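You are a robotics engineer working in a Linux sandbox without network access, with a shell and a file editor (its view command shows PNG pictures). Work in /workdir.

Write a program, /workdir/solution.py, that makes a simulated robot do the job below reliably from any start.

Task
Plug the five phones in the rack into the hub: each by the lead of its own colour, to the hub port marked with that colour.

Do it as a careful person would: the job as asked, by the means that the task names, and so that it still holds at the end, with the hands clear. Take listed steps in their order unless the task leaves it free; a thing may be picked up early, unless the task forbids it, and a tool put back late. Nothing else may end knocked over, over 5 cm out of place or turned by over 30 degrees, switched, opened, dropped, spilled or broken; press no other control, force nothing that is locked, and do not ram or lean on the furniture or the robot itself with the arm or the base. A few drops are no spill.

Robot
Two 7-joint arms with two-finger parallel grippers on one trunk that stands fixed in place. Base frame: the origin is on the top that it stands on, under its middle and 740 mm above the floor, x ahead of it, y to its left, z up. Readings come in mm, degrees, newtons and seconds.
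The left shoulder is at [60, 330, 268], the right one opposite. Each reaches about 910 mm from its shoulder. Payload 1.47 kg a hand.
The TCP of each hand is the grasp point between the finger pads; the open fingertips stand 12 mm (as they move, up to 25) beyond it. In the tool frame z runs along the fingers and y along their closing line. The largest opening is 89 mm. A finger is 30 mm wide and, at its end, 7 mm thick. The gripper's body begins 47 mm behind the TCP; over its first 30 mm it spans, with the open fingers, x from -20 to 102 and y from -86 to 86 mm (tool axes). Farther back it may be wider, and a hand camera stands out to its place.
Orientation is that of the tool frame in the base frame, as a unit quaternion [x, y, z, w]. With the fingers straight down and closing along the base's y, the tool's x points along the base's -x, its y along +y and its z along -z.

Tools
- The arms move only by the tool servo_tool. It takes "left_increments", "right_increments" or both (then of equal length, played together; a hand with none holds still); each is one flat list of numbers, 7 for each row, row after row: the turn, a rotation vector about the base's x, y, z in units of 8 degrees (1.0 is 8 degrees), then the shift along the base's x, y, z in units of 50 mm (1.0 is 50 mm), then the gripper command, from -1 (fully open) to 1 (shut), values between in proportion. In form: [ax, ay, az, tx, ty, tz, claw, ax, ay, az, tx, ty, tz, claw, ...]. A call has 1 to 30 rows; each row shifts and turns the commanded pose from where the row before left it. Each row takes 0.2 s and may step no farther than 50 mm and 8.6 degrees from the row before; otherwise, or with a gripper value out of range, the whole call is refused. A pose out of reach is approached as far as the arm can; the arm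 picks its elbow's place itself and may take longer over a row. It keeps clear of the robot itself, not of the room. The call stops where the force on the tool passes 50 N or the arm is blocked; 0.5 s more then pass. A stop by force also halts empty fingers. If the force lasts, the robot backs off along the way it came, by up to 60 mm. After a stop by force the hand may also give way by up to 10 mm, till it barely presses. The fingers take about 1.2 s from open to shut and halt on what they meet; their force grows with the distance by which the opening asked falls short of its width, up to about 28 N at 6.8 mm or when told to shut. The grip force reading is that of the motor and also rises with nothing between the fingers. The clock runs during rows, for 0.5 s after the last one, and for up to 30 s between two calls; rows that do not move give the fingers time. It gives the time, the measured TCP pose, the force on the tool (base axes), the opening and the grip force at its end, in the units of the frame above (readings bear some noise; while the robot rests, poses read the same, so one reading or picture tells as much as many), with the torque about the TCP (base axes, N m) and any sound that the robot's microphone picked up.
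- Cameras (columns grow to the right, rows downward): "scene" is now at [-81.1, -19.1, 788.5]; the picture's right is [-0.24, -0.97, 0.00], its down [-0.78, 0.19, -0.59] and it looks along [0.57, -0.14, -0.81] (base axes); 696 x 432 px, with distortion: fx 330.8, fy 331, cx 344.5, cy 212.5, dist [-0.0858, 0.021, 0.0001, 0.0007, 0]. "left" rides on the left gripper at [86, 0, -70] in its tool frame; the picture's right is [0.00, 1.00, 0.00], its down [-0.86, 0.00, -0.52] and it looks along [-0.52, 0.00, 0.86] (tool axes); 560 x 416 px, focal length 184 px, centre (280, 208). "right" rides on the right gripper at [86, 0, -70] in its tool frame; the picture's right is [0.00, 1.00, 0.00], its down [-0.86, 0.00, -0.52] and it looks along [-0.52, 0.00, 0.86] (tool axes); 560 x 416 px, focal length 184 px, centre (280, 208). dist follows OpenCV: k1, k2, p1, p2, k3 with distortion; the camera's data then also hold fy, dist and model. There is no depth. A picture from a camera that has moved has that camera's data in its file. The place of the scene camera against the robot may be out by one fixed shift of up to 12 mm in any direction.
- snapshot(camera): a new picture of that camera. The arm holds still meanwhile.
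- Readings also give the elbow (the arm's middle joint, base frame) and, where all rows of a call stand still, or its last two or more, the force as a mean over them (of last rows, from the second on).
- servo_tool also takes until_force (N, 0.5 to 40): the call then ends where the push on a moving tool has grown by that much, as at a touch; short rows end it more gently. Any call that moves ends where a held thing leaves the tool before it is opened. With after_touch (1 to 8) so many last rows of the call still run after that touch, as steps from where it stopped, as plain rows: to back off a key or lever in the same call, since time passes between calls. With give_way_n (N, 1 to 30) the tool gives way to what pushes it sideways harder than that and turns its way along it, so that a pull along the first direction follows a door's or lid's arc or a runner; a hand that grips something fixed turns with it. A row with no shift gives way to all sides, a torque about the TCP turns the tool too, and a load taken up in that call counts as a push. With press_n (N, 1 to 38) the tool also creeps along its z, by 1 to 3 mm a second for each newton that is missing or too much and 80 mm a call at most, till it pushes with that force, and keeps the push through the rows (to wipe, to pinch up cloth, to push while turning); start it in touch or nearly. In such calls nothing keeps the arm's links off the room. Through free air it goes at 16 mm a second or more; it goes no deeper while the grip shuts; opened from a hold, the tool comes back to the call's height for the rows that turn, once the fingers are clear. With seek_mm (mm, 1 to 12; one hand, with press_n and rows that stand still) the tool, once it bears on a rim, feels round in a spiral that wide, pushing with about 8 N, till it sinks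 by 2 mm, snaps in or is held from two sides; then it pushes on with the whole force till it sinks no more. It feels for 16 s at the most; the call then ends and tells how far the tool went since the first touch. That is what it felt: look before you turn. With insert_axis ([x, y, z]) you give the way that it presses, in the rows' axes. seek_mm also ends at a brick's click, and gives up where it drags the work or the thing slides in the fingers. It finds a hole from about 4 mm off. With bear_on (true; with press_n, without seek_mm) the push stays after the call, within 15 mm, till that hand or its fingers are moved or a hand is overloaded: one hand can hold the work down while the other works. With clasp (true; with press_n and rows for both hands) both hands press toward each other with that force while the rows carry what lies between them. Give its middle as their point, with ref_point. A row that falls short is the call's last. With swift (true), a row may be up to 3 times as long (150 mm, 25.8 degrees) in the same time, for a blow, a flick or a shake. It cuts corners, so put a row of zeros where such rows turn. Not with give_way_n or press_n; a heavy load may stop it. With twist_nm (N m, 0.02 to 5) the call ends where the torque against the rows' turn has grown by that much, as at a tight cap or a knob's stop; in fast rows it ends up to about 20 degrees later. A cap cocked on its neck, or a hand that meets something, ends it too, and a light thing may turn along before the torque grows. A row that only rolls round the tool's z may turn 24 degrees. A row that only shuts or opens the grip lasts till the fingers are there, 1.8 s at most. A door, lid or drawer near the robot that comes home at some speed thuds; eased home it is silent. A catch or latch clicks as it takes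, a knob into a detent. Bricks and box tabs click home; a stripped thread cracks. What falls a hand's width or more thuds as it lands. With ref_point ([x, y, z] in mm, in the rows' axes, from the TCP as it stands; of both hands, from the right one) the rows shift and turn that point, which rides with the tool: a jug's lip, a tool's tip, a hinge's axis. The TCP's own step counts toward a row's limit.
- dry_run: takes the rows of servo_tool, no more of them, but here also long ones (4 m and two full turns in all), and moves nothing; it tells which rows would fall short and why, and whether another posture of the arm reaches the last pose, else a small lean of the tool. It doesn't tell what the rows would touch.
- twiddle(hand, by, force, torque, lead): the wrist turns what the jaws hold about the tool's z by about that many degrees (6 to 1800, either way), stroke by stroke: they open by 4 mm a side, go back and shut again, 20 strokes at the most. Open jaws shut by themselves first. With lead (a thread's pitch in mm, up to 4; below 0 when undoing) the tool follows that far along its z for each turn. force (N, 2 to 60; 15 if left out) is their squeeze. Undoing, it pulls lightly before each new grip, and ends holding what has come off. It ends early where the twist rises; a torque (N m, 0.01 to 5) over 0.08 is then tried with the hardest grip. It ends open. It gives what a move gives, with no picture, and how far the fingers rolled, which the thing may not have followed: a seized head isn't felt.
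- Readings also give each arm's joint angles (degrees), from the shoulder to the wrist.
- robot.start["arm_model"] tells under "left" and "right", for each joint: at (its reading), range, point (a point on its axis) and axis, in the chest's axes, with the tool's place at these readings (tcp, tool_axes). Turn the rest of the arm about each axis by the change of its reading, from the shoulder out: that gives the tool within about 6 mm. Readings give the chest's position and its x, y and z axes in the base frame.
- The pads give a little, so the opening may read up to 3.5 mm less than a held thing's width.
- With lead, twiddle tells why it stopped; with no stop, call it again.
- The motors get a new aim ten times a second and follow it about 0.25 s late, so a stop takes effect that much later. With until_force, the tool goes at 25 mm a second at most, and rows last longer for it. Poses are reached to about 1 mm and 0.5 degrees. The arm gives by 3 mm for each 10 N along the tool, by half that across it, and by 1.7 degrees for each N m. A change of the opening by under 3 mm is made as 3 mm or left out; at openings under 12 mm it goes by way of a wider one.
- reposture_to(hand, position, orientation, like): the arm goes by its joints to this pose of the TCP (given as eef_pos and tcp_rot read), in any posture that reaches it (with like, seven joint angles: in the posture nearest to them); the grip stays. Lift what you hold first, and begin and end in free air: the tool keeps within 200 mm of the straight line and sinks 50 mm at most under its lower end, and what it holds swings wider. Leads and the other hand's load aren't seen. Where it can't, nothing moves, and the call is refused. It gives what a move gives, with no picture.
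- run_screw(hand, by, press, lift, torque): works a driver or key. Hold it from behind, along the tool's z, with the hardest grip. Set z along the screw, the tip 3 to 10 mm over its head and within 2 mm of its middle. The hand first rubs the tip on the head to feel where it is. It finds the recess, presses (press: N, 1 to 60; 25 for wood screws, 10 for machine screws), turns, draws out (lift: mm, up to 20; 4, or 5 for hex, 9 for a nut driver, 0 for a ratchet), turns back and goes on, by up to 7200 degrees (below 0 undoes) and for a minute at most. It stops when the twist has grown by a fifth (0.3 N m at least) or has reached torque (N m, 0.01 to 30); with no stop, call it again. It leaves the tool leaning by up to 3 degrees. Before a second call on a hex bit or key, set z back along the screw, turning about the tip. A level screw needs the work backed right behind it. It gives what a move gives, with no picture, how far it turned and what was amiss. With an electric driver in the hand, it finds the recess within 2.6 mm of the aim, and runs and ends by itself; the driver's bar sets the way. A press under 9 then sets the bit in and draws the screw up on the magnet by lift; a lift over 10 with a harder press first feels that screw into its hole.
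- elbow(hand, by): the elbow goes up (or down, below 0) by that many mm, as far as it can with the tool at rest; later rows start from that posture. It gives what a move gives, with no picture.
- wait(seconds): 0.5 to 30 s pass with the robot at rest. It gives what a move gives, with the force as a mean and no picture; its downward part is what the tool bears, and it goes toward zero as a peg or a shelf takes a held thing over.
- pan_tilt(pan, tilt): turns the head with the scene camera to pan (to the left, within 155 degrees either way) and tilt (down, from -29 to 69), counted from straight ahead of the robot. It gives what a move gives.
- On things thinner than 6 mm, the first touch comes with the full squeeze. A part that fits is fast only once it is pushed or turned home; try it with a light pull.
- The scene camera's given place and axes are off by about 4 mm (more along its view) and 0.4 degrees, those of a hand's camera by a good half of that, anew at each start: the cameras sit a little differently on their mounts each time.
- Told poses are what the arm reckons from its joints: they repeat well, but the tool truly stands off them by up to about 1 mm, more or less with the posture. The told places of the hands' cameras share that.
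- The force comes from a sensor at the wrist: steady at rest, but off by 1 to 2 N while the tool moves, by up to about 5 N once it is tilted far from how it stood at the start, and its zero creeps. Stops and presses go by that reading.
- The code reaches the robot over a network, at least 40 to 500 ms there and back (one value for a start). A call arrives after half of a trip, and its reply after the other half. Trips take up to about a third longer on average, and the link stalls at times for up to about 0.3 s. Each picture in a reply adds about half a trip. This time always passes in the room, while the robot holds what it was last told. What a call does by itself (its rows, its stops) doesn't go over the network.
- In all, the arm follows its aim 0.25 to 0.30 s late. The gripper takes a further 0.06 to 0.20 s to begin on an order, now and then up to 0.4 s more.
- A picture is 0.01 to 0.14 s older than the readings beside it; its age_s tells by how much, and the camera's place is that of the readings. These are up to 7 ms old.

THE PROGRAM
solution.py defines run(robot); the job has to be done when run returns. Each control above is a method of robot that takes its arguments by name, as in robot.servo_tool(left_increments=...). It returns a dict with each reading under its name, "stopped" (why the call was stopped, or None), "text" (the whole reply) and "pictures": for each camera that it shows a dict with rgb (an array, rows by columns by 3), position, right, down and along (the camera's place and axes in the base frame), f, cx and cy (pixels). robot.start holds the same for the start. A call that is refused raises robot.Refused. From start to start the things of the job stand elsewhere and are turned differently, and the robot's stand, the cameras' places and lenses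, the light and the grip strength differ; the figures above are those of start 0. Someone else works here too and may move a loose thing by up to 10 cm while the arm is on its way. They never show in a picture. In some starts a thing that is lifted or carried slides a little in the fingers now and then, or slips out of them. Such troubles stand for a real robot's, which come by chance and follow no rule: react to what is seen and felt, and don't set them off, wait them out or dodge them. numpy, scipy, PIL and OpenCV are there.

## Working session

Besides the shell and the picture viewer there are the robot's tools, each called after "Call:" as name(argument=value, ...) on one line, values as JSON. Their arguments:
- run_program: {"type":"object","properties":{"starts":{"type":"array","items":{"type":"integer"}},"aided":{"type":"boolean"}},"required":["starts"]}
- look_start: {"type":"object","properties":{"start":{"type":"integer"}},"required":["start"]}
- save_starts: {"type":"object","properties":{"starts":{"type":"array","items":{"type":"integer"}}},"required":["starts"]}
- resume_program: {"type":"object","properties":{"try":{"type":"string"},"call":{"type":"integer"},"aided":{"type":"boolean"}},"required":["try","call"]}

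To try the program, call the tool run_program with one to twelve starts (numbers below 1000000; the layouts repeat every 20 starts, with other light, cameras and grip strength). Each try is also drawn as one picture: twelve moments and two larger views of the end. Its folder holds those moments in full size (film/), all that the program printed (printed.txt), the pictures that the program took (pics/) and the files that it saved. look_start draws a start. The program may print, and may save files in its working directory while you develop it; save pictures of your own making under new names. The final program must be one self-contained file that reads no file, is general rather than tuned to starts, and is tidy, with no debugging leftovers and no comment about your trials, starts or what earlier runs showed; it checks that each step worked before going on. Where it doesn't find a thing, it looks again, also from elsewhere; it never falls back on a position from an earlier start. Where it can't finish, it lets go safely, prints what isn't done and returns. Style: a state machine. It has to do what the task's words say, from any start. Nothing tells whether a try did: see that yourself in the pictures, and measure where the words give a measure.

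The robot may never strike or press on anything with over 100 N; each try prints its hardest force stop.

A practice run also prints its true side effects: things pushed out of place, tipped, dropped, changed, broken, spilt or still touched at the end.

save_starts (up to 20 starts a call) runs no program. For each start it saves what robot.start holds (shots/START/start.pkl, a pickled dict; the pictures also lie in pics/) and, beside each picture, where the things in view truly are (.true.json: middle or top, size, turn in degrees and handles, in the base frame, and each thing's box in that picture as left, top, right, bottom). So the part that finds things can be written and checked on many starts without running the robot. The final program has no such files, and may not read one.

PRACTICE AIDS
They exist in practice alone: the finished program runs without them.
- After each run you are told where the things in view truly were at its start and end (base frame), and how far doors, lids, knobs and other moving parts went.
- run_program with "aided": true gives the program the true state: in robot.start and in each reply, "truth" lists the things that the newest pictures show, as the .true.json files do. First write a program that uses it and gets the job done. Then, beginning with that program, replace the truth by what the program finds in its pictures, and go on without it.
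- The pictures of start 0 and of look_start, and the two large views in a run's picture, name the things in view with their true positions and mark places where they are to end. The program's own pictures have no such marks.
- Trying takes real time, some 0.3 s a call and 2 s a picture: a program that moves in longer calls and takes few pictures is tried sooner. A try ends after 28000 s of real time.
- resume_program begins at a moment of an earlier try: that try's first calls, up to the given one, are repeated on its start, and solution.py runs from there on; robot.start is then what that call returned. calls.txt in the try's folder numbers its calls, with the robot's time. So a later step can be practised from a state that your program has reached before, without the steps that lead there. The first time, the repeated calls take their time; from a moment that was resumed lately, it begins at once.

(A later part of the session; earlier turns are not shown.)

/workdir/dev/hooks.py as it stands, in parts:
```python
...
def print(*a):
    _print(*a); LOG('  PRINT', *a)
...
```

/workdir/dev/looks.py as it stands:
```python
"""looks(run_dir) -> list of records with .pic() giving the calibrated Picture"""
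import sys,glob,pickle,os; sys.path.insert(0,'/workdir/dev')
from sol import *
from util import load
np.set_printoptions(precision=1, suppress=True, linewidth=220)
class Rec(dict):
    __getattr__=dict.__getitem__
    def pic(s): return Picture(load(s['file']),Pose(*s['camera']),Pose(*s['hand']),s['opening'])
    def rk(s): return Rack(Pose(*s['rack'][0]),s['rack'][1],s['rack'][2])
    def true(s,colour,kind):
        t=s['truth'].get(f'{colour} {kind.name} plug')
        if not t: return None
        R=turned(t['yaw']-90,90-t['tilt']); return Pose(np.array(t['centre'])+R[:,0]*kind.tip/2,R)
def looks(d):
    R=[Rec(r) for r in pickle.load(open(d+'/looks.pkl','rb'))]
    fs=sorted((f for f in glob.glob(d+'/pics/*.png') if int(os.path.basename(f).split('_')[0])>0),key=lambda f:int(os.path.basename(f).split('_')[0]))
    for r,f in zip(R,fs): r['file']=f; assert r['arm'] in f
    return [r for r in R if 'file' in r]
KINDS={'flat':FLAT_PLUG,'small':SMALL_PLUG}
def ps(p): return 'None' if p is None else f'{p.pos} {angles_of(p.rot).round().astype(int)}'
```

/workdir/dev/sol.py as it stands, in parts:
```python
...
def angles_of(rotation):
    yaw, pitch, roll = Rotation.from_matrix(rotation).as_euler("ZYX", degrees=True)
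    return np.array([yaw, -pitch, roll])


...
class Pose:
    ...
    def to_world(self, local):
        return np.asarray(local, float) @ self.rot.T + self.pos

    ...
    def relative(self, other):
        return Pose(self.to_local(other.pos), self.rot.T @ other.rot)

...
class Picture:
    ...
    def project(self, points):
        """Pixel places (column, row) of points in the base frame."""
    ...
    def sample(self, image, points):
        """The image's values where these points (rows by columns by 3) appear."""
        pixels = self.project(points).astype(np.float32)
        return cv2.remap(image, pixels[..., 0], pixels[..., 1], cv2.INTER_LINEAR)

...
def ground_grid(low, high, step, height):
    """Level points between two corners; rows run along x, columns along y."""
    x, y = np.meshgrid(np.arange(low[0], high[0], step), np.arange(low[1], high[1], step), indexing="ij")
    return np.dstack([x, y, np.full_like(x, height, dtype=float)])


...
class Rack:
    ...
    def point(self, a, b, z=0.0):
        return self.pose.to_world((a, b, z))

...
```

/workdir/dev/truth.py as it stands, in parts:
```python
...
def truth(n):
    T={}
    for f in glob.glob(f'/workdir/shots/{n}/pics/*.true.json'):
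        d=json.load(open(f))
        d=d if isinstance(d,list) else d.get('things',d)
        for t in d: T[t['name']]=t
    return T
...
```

```bash
cd /workdir && for s in 1 4 9; do echo "== $s"; tail -42 runs/014_start$s/log.txt | cut -c1-190; done
```

```text
== 1
[69 140s]    inhand [ -7.3  -0.2 -23.6] [ 0 -2  0] 0.16 true [ -6.8  -0.2 -24.5] [ 0 -1  0] 15.8
[69 140s] PUSH blue flat r [444.1 107.3 111.1] [ 28  30  25 100 -19  52  72]
[77 149s]    probe [0. 0.] False touch [-1.3 -0.5 -0.3] end [-1.6 -0.6 -0. ] F -0.1:-0 -1.1:2 -1.3:5 -1.3:6 -1.4:9 -1.6:11
[84 156s]    probe [0.2 0.5] False touch [-1.1 -0.   0.2] end [-1.5 -0.3  0.8] F -0.9:2 -1.1:4 -1.2:7 -1.2:8 -1.5:11
[93 165s]    probe [ 0.5 -1. ] False touch [-1.   0.4 -1.2] end [-1.2  0.1 -0.9] F -0.9:2 -1.0:4 -1.1:7 -1.2:8 -1.2:10
[109 181s]    probe [0.2 1.2] True touch [-1.9  0.1  1.9] end [-9.5  0.2  2.2] F -0.9:2 -1.9:4 -2.9:4 -3.2:6 -3.9:9 -4.0:9 -4.9:11 -5.8:13 -6.2:14 -6.3:16 -9.5:14
[109 181s] RELEASE blue flat r [414.8 112.5 112.8] [ 30  27  25 104 -18  52  75]
[113 185s]    seated? blue flat True [ 0.2 -0.   0. ] 0.10 true [0.4 0.2 0.1]
[113 185s] FIND blue small r [346.2 124.5 169.1] [ 31  18  30 107 -10  58  76]
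[118 193s]    rack True [365.3 121.8] -10.42
[118 193s]    plug small [603.2 238.4  -3.2] [-112  -11   33] 0.08 true [604.  238.6   7. ] [-106    0    0] other None
[118 193s] INSPECT blue small l [568.2 190.4 209.8] [ 52  14 -40 106  10  63   8]
[125 206s]    plug small [603.3 239.9   4.2] [-100   -4   69] 0.21 true [604.  238.6   7. ] [-106    0    0] other None
[125 206s] GRIP blue small l [601.6 234.4  49.2] [  29   31  -21  109   16   43 -100]
[129 212s]    held [ -9.    0.  -23.1] [ 0 -4  0] 7.6 False z 25.0
[129 212s] PUT_DOWN blue small l [601.6 231.1  25. ] [  28   34  -20  109   16   41 -101]
[129 212s]    landing [202.6 172.4   0. ] 39.579803828026634
[134 224s] FIND blue small l [594.9 253.7 170. ] [  21   17  -14  106    5   58 -135]
[138 231s]    rack True [366.6 121.8] -10.17
[138 231s]    plug small [532.  330.6  10.2] [-96  -4  -2] 0.20 true [600.1 257.    7. ] [-122    0    0] other None
[138 231s] INSPECT blue small l [575.1 183.6 209.4] [ 39  15 -26 103   7  64  11]
[143 240s]   PRINT Setback in INSPECT: the blue plug is not where it was seen
[143 240s] RECOVER blue small l [494.5 372.2 169.9] [  18   -2  -24  130   -1   53 -101]
[144 241s] FIND blue small l [494.7 372.2 169.9] [  18   -2  -24  130   -1   53 -101]
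[148 246s]    rack True [367.3 122.8] -10.13
[148 246s]    plug small [602.3 256.5   6.3] [-122  -13   32] 0.08 true [600.1 257.    7. ] [-122    0    0] other None
[148 246s] INSPECT blue small l [575.7 183.9 209.8] [ 33  14 -19 103   5  64  12]
[155 258s]    plug small [601.1 255.6  10.1] [-117  -14   67] 0.15 true [600.1 257.    7. ] [-122    0    0] other None
[155 258s] GRIP blue small l [598.9 250.2  55. ] [  11   28   -3  110    2   42 -109]
[159 265s]    held [ -8.4   0.  -14.8] [  0 -14   0] 7.6 False z 24.9
[159 265s] PUT_DOWN blue small l [596.9 248.3  24.9] [  11   31   -2  111    2   38 -109]
[159 265s]    landing [196.5 177.3   0. ] 41.86812683745378
[164 276s] FIND blue small l [591.5 262.7 170.6] [   4   16    3  107   -1   57 -130]
[168 282s]    rack True [366.5 122.8] -9.92
[168 282s]    plug small [597.4 263.1  10.6] [-118  -14   33] 0.08 true [594.1 264.1   7.1] [-123    1    0] other None
[168 282s] INSPECT blue small l [572.  193.  209.3] [ 19  13  -4 104   1  63  14]
[175 293s]    plug small [595.6 263.8   9.6] [-112  -14   66] 0.15 true [594.1 264.1   7.1] [-123    1    0] other None
[175 293s] GRIP blue small l [594.1 257.8  54.5] [   3   27    5  112   -3   42 -102]
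[180 301s]    held [ -8.3  -0.  -15.7] [  0 -14   0] 7.6 False z 25.4
[181 301s]   PRINT aborted
[181 301s]   PRINT real 507 cpu 20 sim 301
[181 301s]   PRINT calls 181 probes 4
== 4
[231 325s] FIND green small r [334.3 223.6 170.4] [ 47  33  22  83 -13  66  56]
[235 328s]    rack True [376.1 126.8] 15.33
[235 328s]    plug small [577.7 110.    8.1] [108  -2  -7] 0.06 true [576.9 110.3   7.2] [109   4   0] other None
[235 328s] INSPECT green small r [542.  154.3 209.8] [ 39  51  14  46 -11  85  49]
[242 338s]    plug small [577.3 108.9   6.4] [104   8  10] 0.11 true [576.9 110.3   7.2] [109   4   0] other None
[242 338s] GRIP green small r [575.2 114.6  50.1] [ 25  58  28  64 -26  64 -52]
[247 344s]    held [ -8.7   0.  -19.8] [0 8 0] 14.5 False z 25.2
[247 344s] PUT_DOWN green small r [575.9 117.5  25.2] [ 26  60  27  64 -26  61 -51]
[247 344s]    landing [202.6 -68.4   0. ] -34.66633946948323
[252 356s] FIND green small r [589.  114.8 169.1] [ 26  56  33  47 -27  82 -95]
[256 362s]    rack True [375.5 126.7] 15.39
[256 362s]    plug small [597.1 107.9   6.2] [133   4   8] 0.04 true [596.6 107.5   6.5] [133   9   0] other None
[256 362s] INSPECT green small r [542.3 155.9 210.5] [41 52 11 43 -9 86 48]
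[263 371s]    plug small [597.2 108.1   7.6] [132  13   3] 0.07 true [596.6 107.5   6.5] [133   9   0] other None
[263 371s] GRIP green small r [593.9 111.8  53.9] [ 24  61  30  58 -28  67 -81]
[269 379s]    inhand [ -8.1  -0.7 -16.2] [ 0 19  0] 0.19 true [ -8.3   0.  -18.9] [2 9 0] 13.2
[269 379s]    held [ -8.1   0.  -19. ] [ 0 13  0] 13.2 True z 45.4
[269 379s] CARRY green small r [591.  114.7  45.4] [ 25  62  29  58 -28  66 -80]
[270 384s] AIM green small r [584.9 148.2  67.1] [ 38  63  10  47 -10  71  30]
[271 386s]   PRINT Setback in AIM: the right arm was held up
[271 386s] RECOVER green small r [559.  158.5  66.7] [41 76 11 22 -7 88 30]
[272 386s] PUT_DOWN green small r [559.2 158.4  66.8] [41 76 11 22 -7 88 30]
[272 386s]    landing [214.3 -57.9   0. ] -30.611321734136848
[277 401s] FIND green small r [589.6 120.  168.4] [  30   56   24   45  -20   82 -102]
[282 410s]    rack True [376.3 127.7] 14.54
[282 410s]    plug small [607.4 119.7   8.1] [113 -12   8] 0.04 true [607.7 120.2   7. ] [112   0   0] other None
[282 410s] INSPECT green small l [578.3  60.  210.6] [21 23  8 89 -4 68 30]
[289 421s]    plug small [607.5 119.    6. ] [111   4  11] 0.10 true [607.7 120.2   7. ] [112   0   0] other None
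[289 421s] GRIP green small l [604.9 124.6  50. ] [ 28  35  -9 100   7  46 128]
[293 427s]    held [ -8.    0.  -20.6] [0 4 0] 14.5 False z 25.4
[293 427s] PUT_DOWN green small l [604.7 126.5  25.4] [ 28  37  -8 101   7  42 127]
[293 427s]    landing [196.5 -73.3   0. ] -37.46268731416232
[298 438s] FIND green small l [584.5 106.7 169.8] [ 37  23 -16  98   7  61 161]
[303 447s]    rack True [375.5 126.8] 15.45
[303 447s]    plug small [589.  100.7   2.9] [106  -3  -7] 0.05 true [590.2 101.4   7. ] [104   0   0] other None
[303 447s] INSPECT green small r [542.3 153.1 210.1] [ 30  54  35  46 -28  87  55]
[310 457s]    plug small [589.8 100.1   4.6] [103   3  16] 0.12 true [590.2 101.4   7. ] [104   0   0] other None
[310 457s] GRIP green small r [587.7 106.2  48.2] [ 15  65  47  61 -45  70 -45]
[314 463s]    held [ -8.   -0.  -20.9] [0 3 0] 14.1 False z 25.0
[315 463s]   PRINT aborted
[315 463s]   PRINT real 875 cpu 22 sim 462
[315 463s]   PRINT calls 315 probes 5
== 9
[177 248s] PUSH purple small l [559.7 266.4  66.8] [  9  24  -2 113   1  50  -2]
[187 258s]    probe [0. 0.] True touch [-0.9 -0.2  0.3] end [-6.8  0.2  0.7] F 0.1:1 -0.9:3 -1.8:4 -2.3:7 -2.9:9 -3.5:11 -4.5:12 -6.8:11
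[187 258s] RELEASE purple small l [532.9 270.4  67.9] [  9  20  -2 119   0  49  -3]
[191 262s]    seated? purple small True [ 0.7 -0.9  0. ] 0.05 true [ 1.3 -0.1 -0. ]
[191 262s] FIND green flat l [463.1 281.4 169.8] [  9  -8  -2 136   0  52  -2]
[196 268s]    plug flat [ 322.1 -364.5   10.6] [-2 11 -3] 0.06 true [ 323.  -364.3    9. ] [-3  0  0] other [ 598.4 -379.5   11.9]
[196 268s] INSPECT green flat r [ 440.6 -302.9  310.6] [ 36 -22 -27 122 -10  78  13]
[203 277s]    plug flat [ 322.  -364.9    8.9] [-4  1  1] 0.05 true [ 323.  -364.3    9. ] [-3  0  0] other [ 598.4 -379.5   11.9]
[203 277s] GRIP green flat r [ 327.4 -364.9   53.3] [ 25 -21 -39 168 -26  32  14]
[209 284s]    inhand [ -8.2  -0.4 -21.1] [0 2 0] 0.13 true [ -6.5   0.5 -21.6] [0 0 0] 16.0
[209 284s]    held [ -8.2   0.  -21.6] [0 1 0] 16.0 True z 50.6
[209 284s] CARRY green flat r [ 329.5 -365.3   50.6] [ 26 -20 -40 168 -25  31  14]
[209 284s]    landing [196.5 -73.3   0. ] -61.21383508364954
[213 298s] AIM green flat r [475.3 207.4 163.6] [ 44  49  16  57 -12  75  67]
[214 298s]    rack True [368.6 120.4] -10.08
[216 301s]    inhand [ -8.2  -0.  -21. ] [ 0 -2  0] 0.14 true [ -6.8   0.4 -20.2] [0 0 0] 16.0
[216 301s] PUSH green flat r [470.7 208.6 110.1] [ 44  50  16  63 -12  68  68]
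[237 319s]    probe [0. 0.] True touch [-3.7  0.  -0.8] end [-11.7  -0.4  -0.5] F -0.7:-0 -2.2:1 -3.0:2 -3.7:4 -4.3:5 -4.7:6 -4.8:9 -4.8:10 -6.0:10 -6.2:12 -7.1:13 -7.6:15 -7.7:16 -7.8:18 -7
[237 319s] RELEASE green flat r [439.5 213.4 108.5] [ 45  47  16  70 -12  65  71]
[239 322s]   PRINT Setback in RELEASE: the right arm was held up
[239 322s] RECOVER green flat r [433.3 217.5 166.6] [ 46  44  16  65 -11  72  71]
[241 324s] FIND green flat r [433.3 217.6 169.2] [ 46  44  16  65 -11  72  71]
[257 339s]    plug small [554.7  22.7   3.3] [83 -3  6] 0.05 true [553.9  22.5   7.3] [91  5  0] other None
[257 339s] INSPECT green flat r [360.  -69.7 310.7] [ 26 -16  13 120   4  76  38]
[264 348s]    plug small [554.1  21.4   5.6] [87  7 11] 0.09 true [553.9  22.5   7.3] [91  5  0] other None
[264 348s] GRIP green flat r [555.1  27.9  50.6] [ 27  40  11  92  -9  50 -45]
[270 356s]    held [ -8.5  -0.  -20. ] [0 7 0] 14.4 False z 24.4
[270 356s] PUT_DOWN green flat r [553.9  30.   24.4] [ 28  42   9  92  -8  47 -46]
[271 370s]   PRINT Setback in PUT_DOWN: the right arm was held up
[271 370s] RECOVER green flat r [555.3 106.2 317. ] [ 31  37  15  54  -2  84 -45]
[272 371s]   HEARD thud
[272 371s] FIND green flat r [555.4 106.1 317.5] [ 31  36  15  55  -2  83 -45]
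[292 392s]    plug flat [632.2  71.3   6. ] [ 84 -11 -51] 0.12 true [432.9 215.1  89.3] [-10   4   0] other None
[292 392s] INSPECT green flat r [560.1 -70.4 310. ] [16 17 14 82 -4 81 30]
[299 402s]    plug small [630.2  71.5  11.5] [ 72  22 -80] 0.18 true [625.   67.4  11.7] [-168   29    0] other None
[299 402s] GRIP green flat r [631.7  77.   60. ] [ 26  62  20  53 -18  68 -37]
[303 409s]    held [ -8.7   0.  -13.5] [ 0 22  0] 7.4 False z 25.0
[303 409s] PUT_DOWN green flat r [633.   79.7  25. ] [ 27  65  18  52 -18  65 -29]
[304 420s]   PRINT Setback in PUT_DOWN: the right arm was held up
[305 420s]   PRINT aborted
[305 420s]   PRINT real 795 cpu 21 sim 419
[305 420s]   PRINT calls 305 probes 5
```

```bash
cd /workdir && cat > dev/t13.py <<'EOF'
from looks import *
ims=[]
for s in (0,7,10,12):
    R=looks(f'runs/014_start{s}')
    a=[r for r in R if r.job==('green','small') and 'aim' in r.where][-1]
    b=[r for r in R if r.job==('green','small') and 'release' in r.where][-1]
    c=[r for r in R if 'review' in r.where][1]
    row=[]
    for r in (a,b,c):
        p=r.pic(); u,v=p.project(r.rk().point(125,0,49)).astype(int)
        im=p.data['rgb'][max(v-70,0):max(v-70,0)+130,u-85:u+85,::-1]
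        im=(255*(im/255.)**0.7).astype(np.uint8)
        row.append(cv2.resize(im,None,fx=3,fy=3,interpolation=cv2.INTER_CUBIC))
        print(s,r.n,r.truth.get('green small plug'))
    ims.append(np.hstack(row))
cv2.imwrite('/tmp/m.png',np.vstack(ims))
EOF
python dev/t13.py | cut -c1-200
```

```text
0 252 {'name': 'green small plug', 'centre': [484.0, 74.0, 48.0], 'size': [12.0, 8.0, 28.0], 'yaw': 95.0, 'tilt': 90, 'foot_top_z': [45.0, 52.0]}
0 287 {'name': 'green small plug', 'centre': [458.0, 70.0, 48.0], 'size': [12.0, 8.0, 28.0], 'yaw': 91.0, 'tilt': 94, 'foot_top_z': [44.0, 53.0]}
0 452 {'name': 'green small plug', 'centre': [458.0, 69.0, 48.0], 'size': [12.0, 8.0, 28.0], 'yaw': 84.0, 'tilt': 94, 'foot_top_z': [43.0, 53.0]}
7 300 {'name': 'green small plug', 'centre': [507.0, 22.0, 49.0], 'size': [12.0, 8.0, 28.0], 'yaw': 89.0, 'tilt': 89, 'foot_top_z': [45.0, 53.0]}
7 337 {'name': 'green small plug', 'centre': [481.0, 21.0, 48.0], 'size': [12.0, 8.0, 28.0], 'yaw': 81.0, 'tilt': 94, 'foot_top_z': [43.0, 53.0]}
7 493 {'name': 'green small plug', 'centre': [481.0, 20.0, 48.0], 'size': [12.0, 8.0, 28.0], 'yaw': 76.0, 'tilt': 94, 'foot_top_z': [44.0, 53.0]}
10 279 {'name': 'green small plug', 'centre': [492.0, 147.0, 49.0], 'size': [12.0, 8.0, 28.0], 'yaw': 96.0, 'tilt': 90, 'foot_top_z': [45.0, 53.0]}
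10 357 {'name': 'green small plug', 'centre': [467.0, 145.0, 50.0], 'size': [12.0, 8.0, 28.0], 'yaw': 103.0, 'tilt': 86, 'foot_top_z': [45.0, 55.0]}
10 579 {'name': 'green small plug', 'centre': [467.0, 145.0, 50.0], 'size': [12.0, 8.0, 28.0], 'yaw': 107.0, 'tilt': 87, 'foot_top_z': [45.0, 54.0]}
12 260 {'name': 'green small plug', 'centre': [523.0, 100.0, 49.0], 'size': [12.0, 8.0, 28.0], 'yaw': 96.0, 'tilt': 92, 'foot_top_z': [45.0, 53.0]}
12 278 {'name': 'green small plug', 'centre': [499.0, 95.0, 48.0], 'size': [12.0, 8.0, 28.0], 'yaw': 90.0, 'tilt': 95, 'foot_top_z': [43.0, 53.0]}
12 482 {'name': 'green small plug', 'centre': [499.0, 93.0, 48.0], 'size': [12.0, 8.0, 28.0], 'yaw': 81.0, 'tilt': 93, 'foot_top_z': [44.0, 53.0]}
```

View /tmp/m.png

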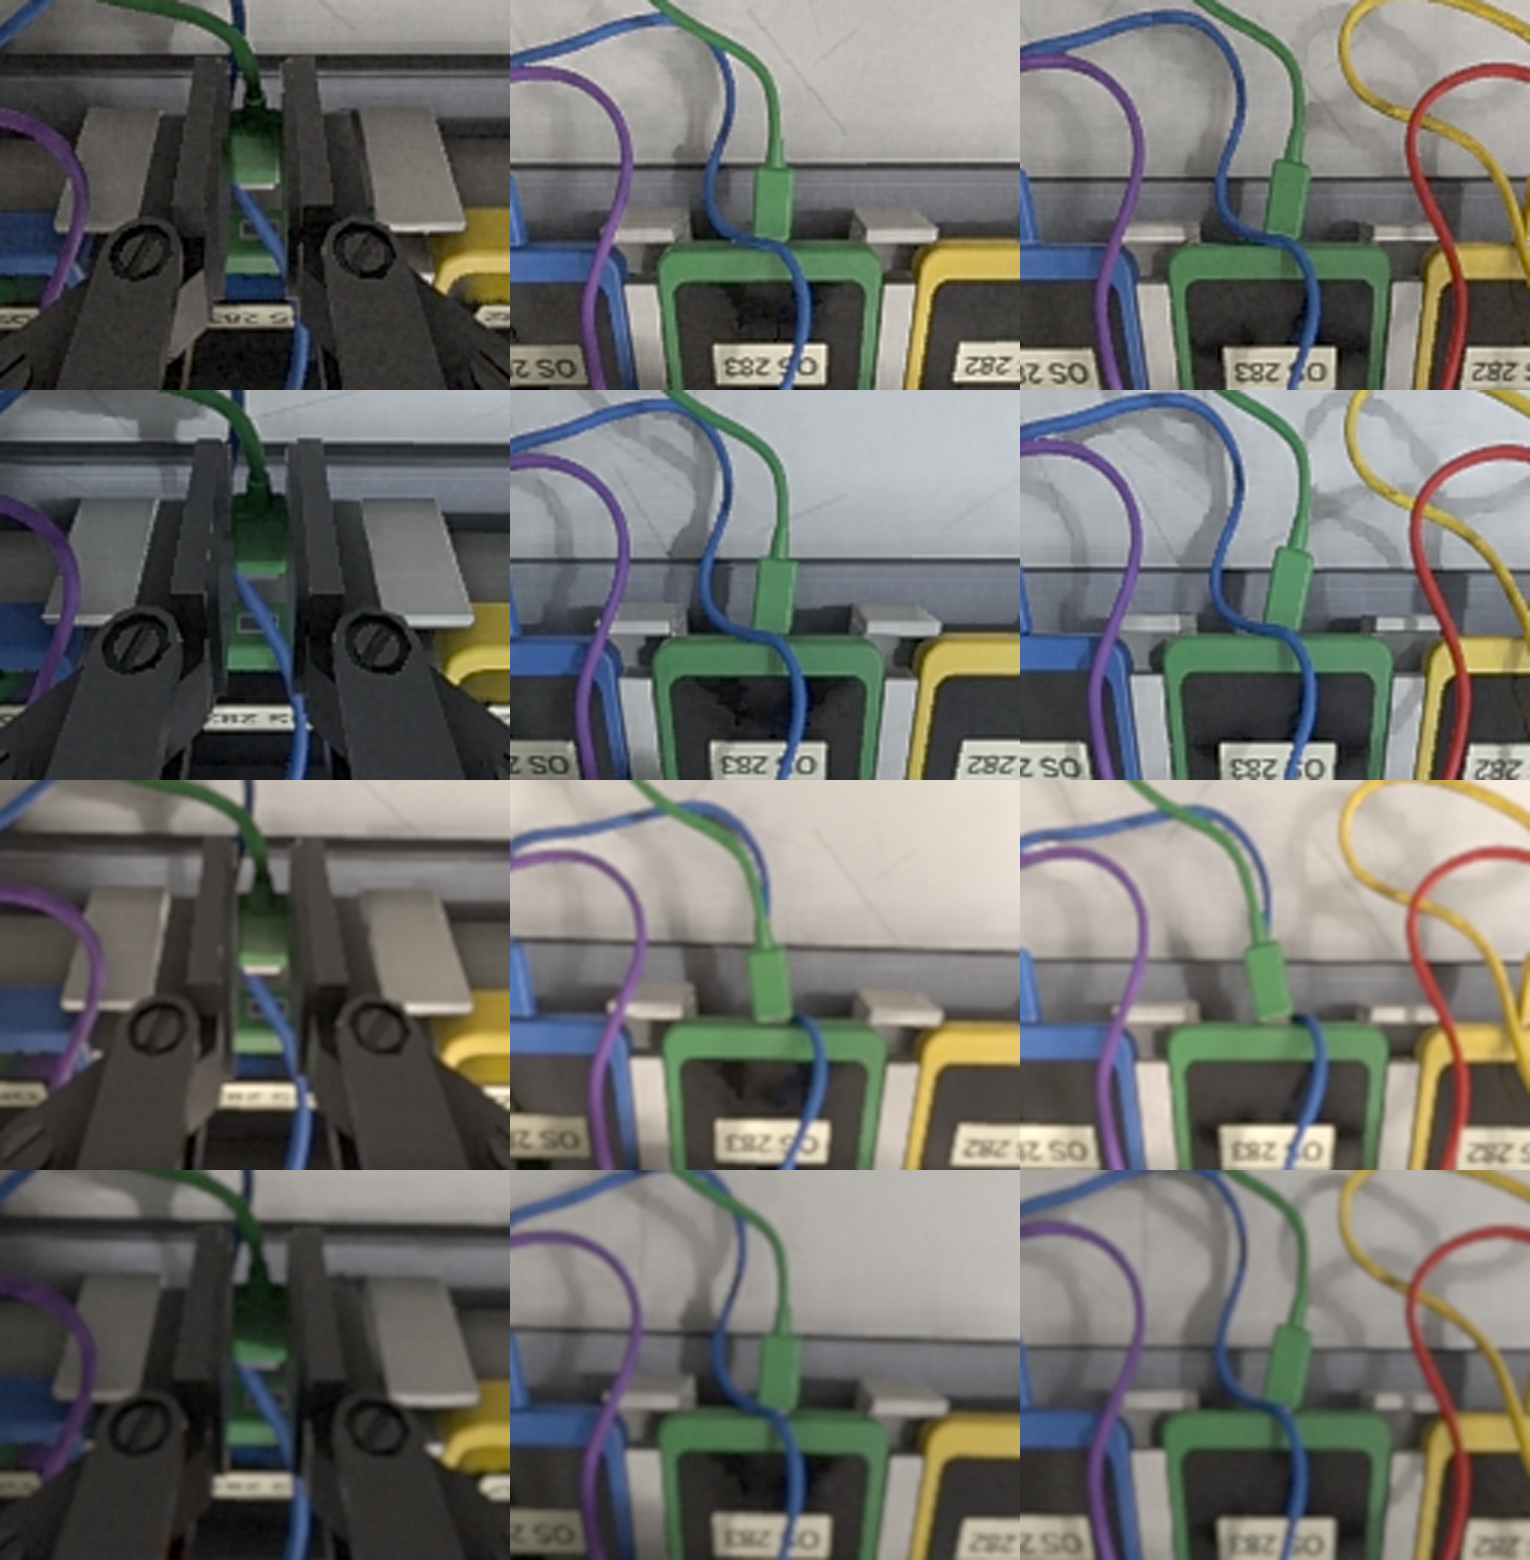

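```bash
cd /workdir && cat > dev/t14.py <<'EOF'
from looks import *
ims=[]
for s in (8,13):
    R=looks(f'runs/014_start{s}')
    sel=[[r for r in R if r.job==j and 'find' in r.where][0] for j in (('blue','small'),('purple','small'),('green','small'),('yellow','small'),('red','small'))]+[[r for r in R if 'review' in r.where][1]]
    for r in sel:
        p=r.pic(); g=ground_grid((10,-330),(300,330),0.85,40)[::-1,::-1]
        im=p.sample(p.data['rgb'],r.rk().pose.to_world(g))[:,:,::-1]
        ims.append(im)
cv2.imwrite('/tmp/m.png',np.hstack([np.vstack(ims[:6]),np.vstack(ims[6:])])[:1710])
cv2.imwrite('/tmp/m2.png',np.hstack([ims[5],ims[11]]))
EOF
python dev/t14.py | cut -c1-200
```

```text
(no output)
```

View /tmp/m.png

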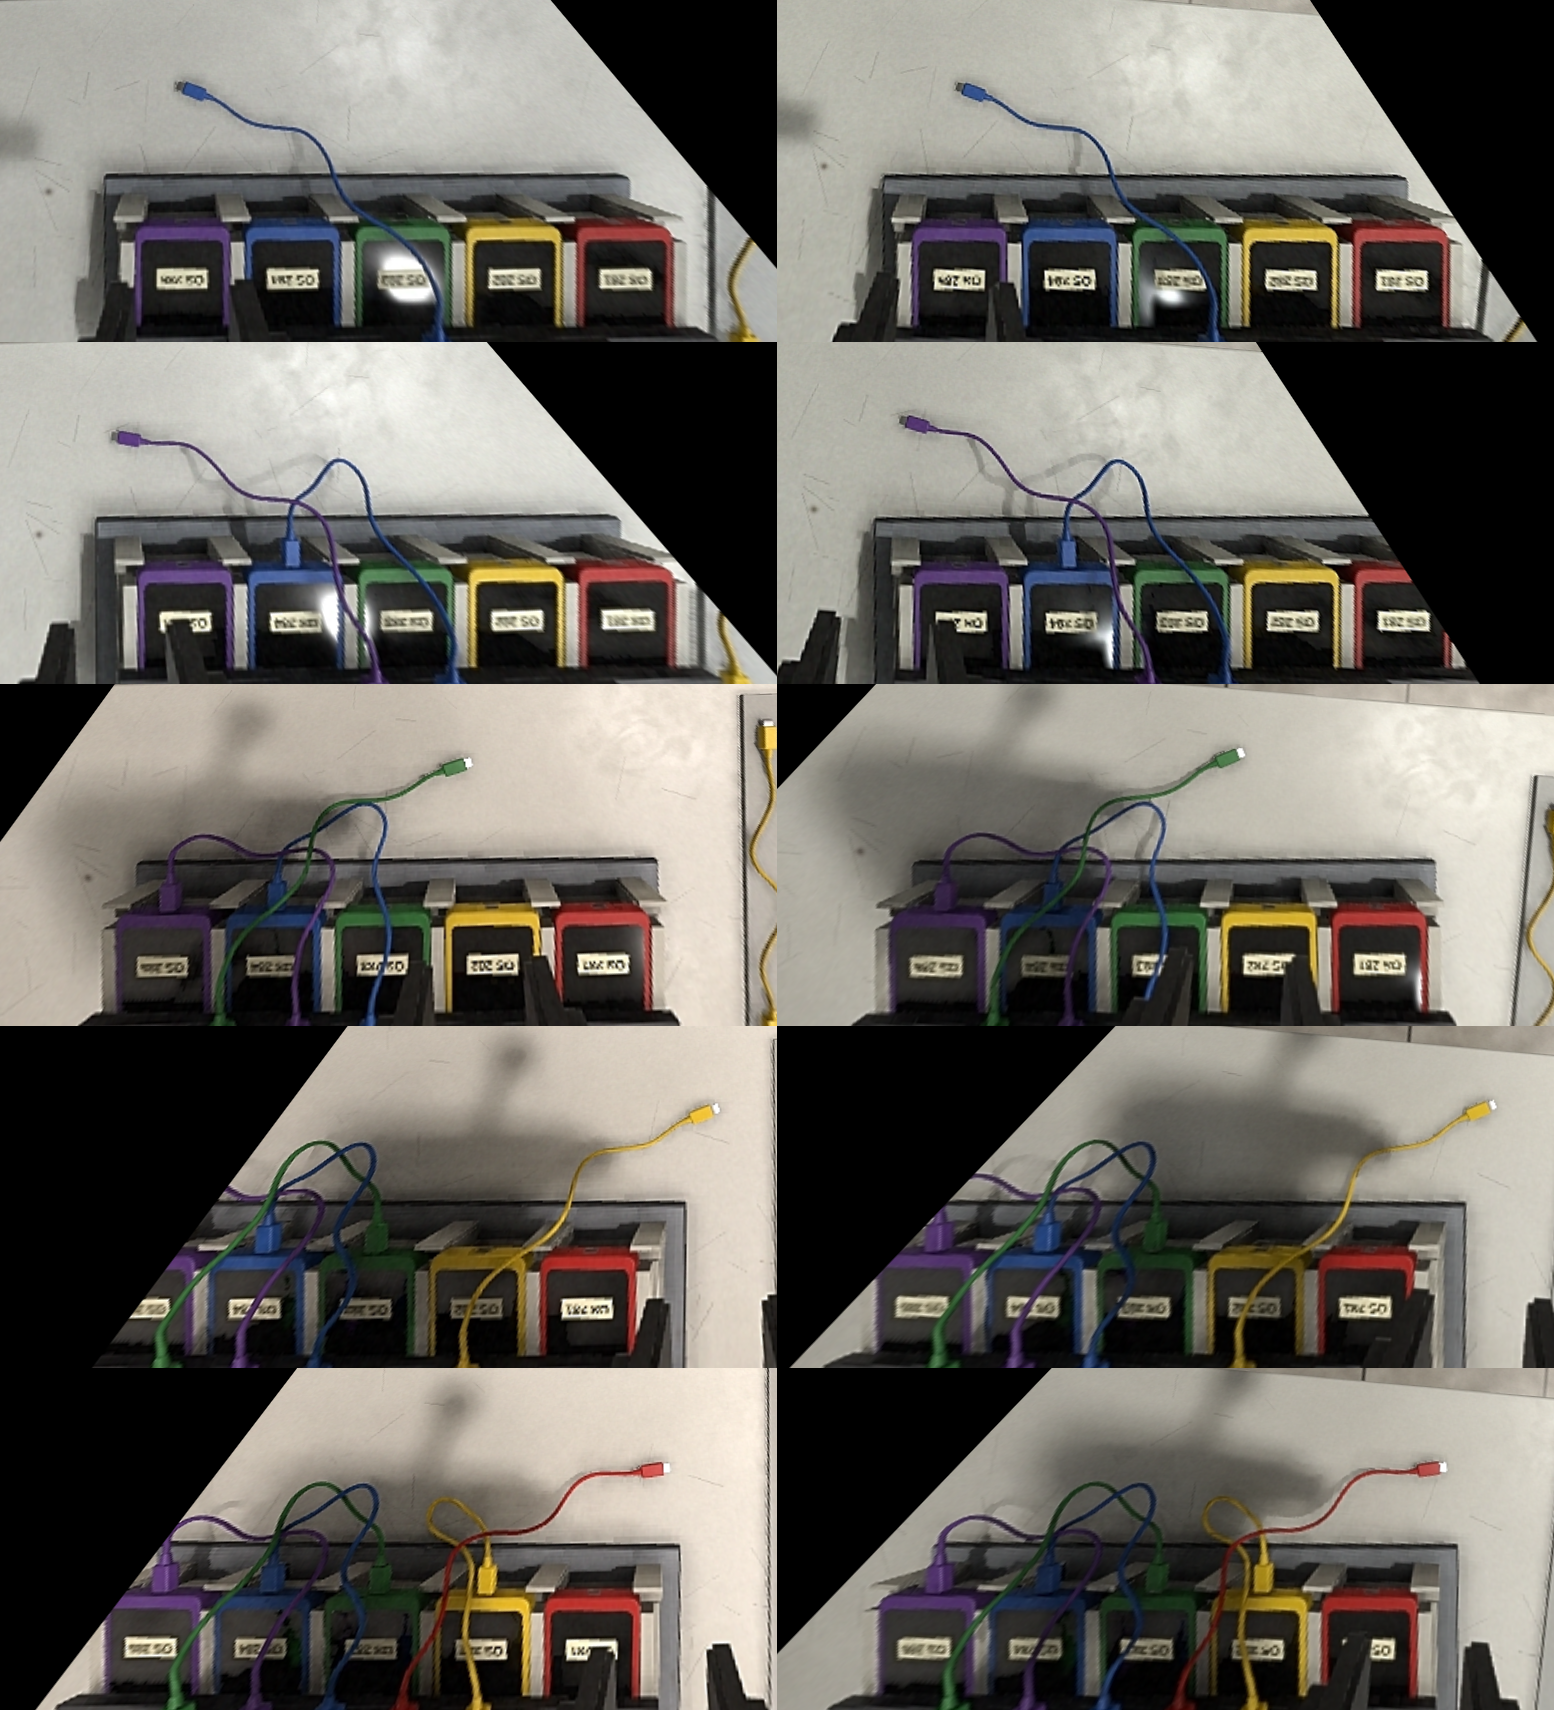

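View /tmp/m2.png

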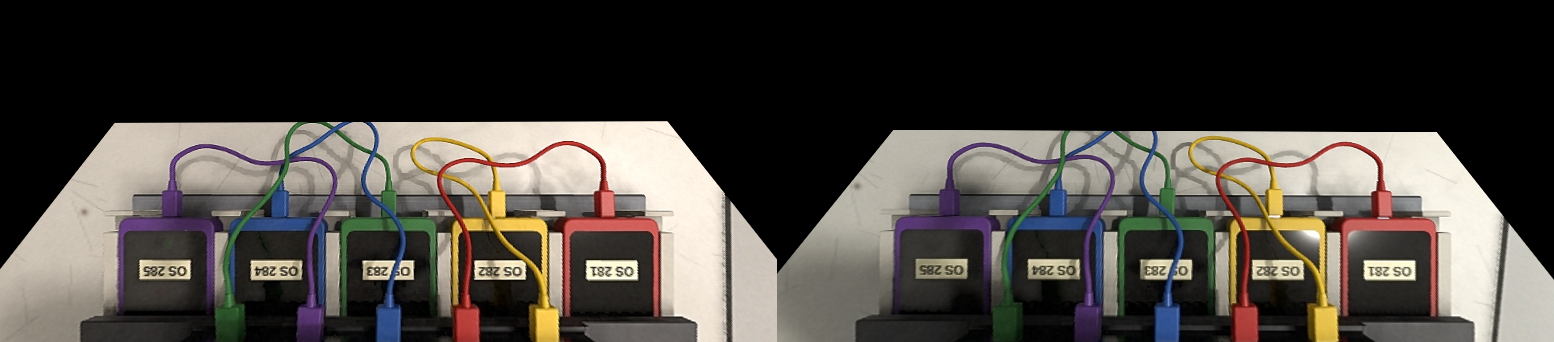

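```bash
cd /workdir && cat > dev/summ.py <<'EOF'
import sys,re,glob
for d in sorted(sum([glob.glob(f'/workdir/runs/{a}_start*') for a in sys.argv[1:]],[]),key=lambda d:(d.split('_')[0],int(d.split('start')[1]))):
    out=[];ev=[];cur=None;racks=[]
    for l in open(d+'/log.txt'):
        m=re.match(r'\[(\d+) (\d+)s\] (\S*)\s*(.*)',l); n,t,k,rest=m.groups()
        if k=='PUSH': w=rest.split(); cur=[w[0][0]+w[1][0],0,0,0]; out.append(cur)
        if rest.startswith('probe'):
            F=[float(x.split(':')[1]) for x in rest.split(' F ')[1].split()]; cur[1]+=1; cur[2]=max(cur[2],max(F)); cur[3]=max(F) if ' True ' in rest else -1
        if rest.startswith(('STOP','HEARD')) or 'Setback' in rest or 'Traceback' in rest or 'Not plugged' in rest or 'aborted' in rest: ev.append(f'{n}:{rest[:70].replace("PRINT ","").replace("Setback in ","")}')
        if k in('PUT_DOWN','TOPPLE','RELAY'): ev.append(f'{n}:{k} {" ".join(rest.split()[:2])}')
        if rest.startswith('rack'):
            v=re.findall(r'-?\d+\.?\d*',rest); racks.append((float(v[0]),float(v[1]),float(v[-1]) if 'True' in rest or 'False' in rest else float(v[6])))
    print(d.split('/')[-1],f'{t}s',' '.join(f'{c[0]}:{c[3]:.0f}'+(f'(x{c[1]},{c[2]:.0f})' if c[1]!=1 else '') for c in out),'| rack',racks[1:2],racks[-1:])
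    if ev: print('     ','; '.join(ev)[:700])
EOF
python dev/summ.py 014; head -22 runs/014_start1/log.txt | cut -c1-170
cat > dev/t15.py <<'EOF'
from looks import *
for s in (0,1,2,4,6,7,8,9,10,11,12,13):
    R=looks(f'runs/014_start{s}'); o=[]; first=None
    for r in R:
        if r.where[0]=='look_at_hold':
            t=r.true(r.job[0],KINDS[r.held[0]]); t=Pose(*r.hand).relative(t); v=np.r_[t.pos,angles_of(t.rot)[:2]]
            if r.where[1]=='grip': first=v
            elif np.abs((v-first)/[1.6,2,1.6,3,3]).max()>1: o.append(f'{r.job} {v-first}')
    print(s,o)
EOF
python dev/t15.py
```

```text
014_start0 588s bf:16 bs:10 pf:21 ps:13 gf:12 gs:22(x2,23) yf:14 ys:9 rf:11 rs:12 | rack [(334.1, 60.3, 4.81)] [(333.5, 60.4, 4.7)]
014_start1 301s bf:16(x4,16) | rack [(363.4, 121.6, -10.24)] [(366.5, 122.8, -9.92)]
      38:PUT_DOWN blue flat; 129:PUT_DOWN blue small; 143:INSPECT: the blue plug is not where it was seen; 159:PUT_DOWN blue small; 181:aborted
014_start2 589s bf:14 bs:14(x2,14) pf:15 ps:12 gf:12 gs:18 yf:16 ys:20 rf:8 rs:12 | rack [(343.1, 128.1, -7.16)] [(341.8, 127.6, -7.38)]
014_start4 463s bf:11 bs:14 pf:12 ps:11 gf:12 | rack [(375.6, 127.2, 15.03)] [(375.5, 126.8, 15.45)]
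      247:PUT_DOWN green small; 271:AIM: the right arm was held up; 272:PUT_DOWN green small; 293:PUT_DOWN green small; 315:aborted
014_start6 633s bf:21 bs:19 pf:17 ps:13 gf:15 gs:17 yf:8 ys:11 rf:11 rs:17 | rack [(364.2, 60.7, -1.6)] [(363.4, 59.8, -1.87)]
014_start7 831s bf:27(x4,27) bs:12 pf:12 ps:13 gf:15 gs:14(x2,27) yf:11 ys:15 rf:12 rs:11 | rack [(356.9, 26.5, -1.77)] [(356.1, 27.8, -2.0)]
      521:Not plugged in: the green lead to its phone
014_start8 588s bf:13 bs:17 pf:16 ps:11 gf:15 gs:18 yf:15 ys:15 rf:11 rs:14 | rack [(403.2, 89.6, -1.67)] [(402.9, 89.2, -1.83)]
014_start9 420s bf:25 bs:11 pf:20 ps:12 gf:20 | rack [(369.1, 120.5, -9.77)] [(368.6, 120.4, -10.08)]
      239:RELEASE: the right arm was held up; 270:PUT_DOWN green flat; 271:PUT_DOWN: the right arm was held up; 272:HEARD thud; 303:PUT_DOWN green flat; 304:PUT_DOWN: the right arm was held up; 305:aborted
014_start10 802s bf:8 bs:15 pf:16 ps:12 gf:21 gs:18(x6,25) yf:10 ys:14(x8,14) rf:10 rs:18 | rack [(343.1, 133.8, 4.01)] [(342.0, 134.8, 3.89)]
      254:PUT_DOWN green small
014_start11 819s bf:26 bs:10 pf:16 ps:13 gf:17 gs:15 yf:11 ys:20 rf:9 rs:16 | rack [(344.3, 57.6, 11.45)] [(343.7, 56.6, 11.23)]
      467:Not plugged in: the green lead to its phone
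014_start12 708s bf:18 bs:20 pf:14 ps:11 gf:14 gs:19 yf:15 ys:16(x6,16) rf:13 rs:10 | rack [(374.2, 86.7, 4.0)] [(373.2, 87.0, 3.48)]
      278:RELEASE: the plug did not stay in; 510:Not plugged in: the green lead to its phone
014_start13 634s bf:13 bs:11 pf:22(x2,22) ps:13 gf:20 gs:9 yf:16 ys:8(x2,13) rf:13 rs:16(x2,16) | rack [(364.4, 121.4, 4.88)] [(363.4, 121.3, 4.85)]
      155:RELEASE: the right arm was held up
[0 0s] SURVEY  l [314.  -63.2 399.6] [  50    0    7   89    0   91 -123]
[10 19s]    rack [363.3 122.1   0. ] [-11   0   0] -10.56 [85.   0.8 70.8] [364.0, 122.0, 86.0]
[21 42s]    rack [363.4 121.6   0. ] [-10   0   0] -10.24 [88.4  1.9 71.2] [364.0, 122.0, 86.0]
[23 47s]    leads 10 ['blue', 'purple', 'green', 'yellow', 'red']
[23 47s] FIND blue flat r [ 448.6 -302.   339.8] [-20 -19  20 116   6  82  -2]
[27 52s]    plug small [ 317.8 -270.6   12.8] [ 1 -3 -3] 0.06 true [ 317.5 -269.9    9. ] [2 0 0] other None
[27 52s] INSPECT blue flat r [ 297.3 -200.3  309.1] [-13 -49  28 138  20  88   6]
[34 60s]    plug small [ 318.  -270.1    8.5] [ 2  0 -2] 0.06 true [ 317.5 -269.9    9. ] [2 0 0] other None
[34 60s] GRIP blue flat r [ 323.7 -268.7   53.1] [-21 -21  41 168  27  32  -7]
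[38 67s]    held [ -8.6   0.  -21.4] [0 0 0] 12.2 False z 30.3
[38 67s] PUT_DOWN blue flat r [ 326.6 -270.5   30.3] [-25 -14  44 168  23  24  -5]
[45 97s] FIND blue flat r [ 298.4 -305.7  169.8] [-19 -50  24 164  20  65 -12]
[49 100s]    plug flat [ 554.1 -287.5    6.8] [168   0   0] 0.06 true [ 554.1 -286.9    9. ] [167   0   0] other [ 285.5 -305.8   11.3]
[49 100s] INSPECT blue flat r [ 419.7 -234.1  309.2] [-26 -25  33 124  14  79   2]
[56 114s]    plug flat [ 555.  -287.     9.9] [168  -3   3] 0.13 true [ 554.1 -286.9    9. ] [167   0   0] other [ 285.5 -305.8   11.3]
[56 114s] GRIP blue flat r [ 548.7 -285.5   54.3] [ -18   21   23  124  -13   38 -153]
[62 121s]    inhand [ -7.2  -0.2 -23.7] [ 0 -3  0] 0.34 true [ -6.2  -0.5 -23.9] [-1  0  0] 15.8
[62 121s]    held [ -7.2  -0.  -22.7] [ 0 -3  0] 15.8 True z 53.9
[62 121s] CARRY blue flat r [ 547.9 -286.1   53.9] [ -18   21   24  124  -13   38 -153]
[62 121s]    landing [196.5 177.3   0. ] 41.75556249511338
[66 137s] AIM blue flat r [449.3 106.2 165.8] [ 26  28  27  93 -14  63  67]
[67 137s]    rack True [363.7 121.3] -10.31
0 ["('blue', 'flat') [-0.1  0.9 -0.3  0.1 -3.5]"]
1 []
2 ["('purple', 'flat') [-0.5 -0.1 -2.1  0.1 -3.9]", "('yellow', 'flat') [ 0.3  0.1 -0.6  0.2 -3.2]"]
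4 []
6 ["('green', 'flat') [-0.3  0.1  0.3 -1.2 -3.1]", "('yellow', 'flat') [ 0.2 -0.5  0.6 -0.2 -4.2]"]
7 ["('blue', 'flat') [  0.8   1.1  -0.3  -0.2 -10.3]", "('yellow', 'small') [ 2.5  0.5  0.4 -0.7 -3. ]"]
8 []
9 ["('purple', 'small') [ 1.9  0.1  0.2 -0.2 -0.5]"]
10 ["('purple', 'small') [-1.6 -1.1 -0.1  0.1  0.2]"]
11 ["('green', 'flat') [ 0.1  0.9  0.6  0.  -3.2]"]
12 []
13 ["('blue', 'flat') [-2.4  1.3 -0.5  1.   0. ]", "('green', 'small') [-2.2  0.4 -0.   0.3 -0.5]", "('yellow', 'small') [-2.2 -0.5 -0.5 -0.  -0.5]"]
```

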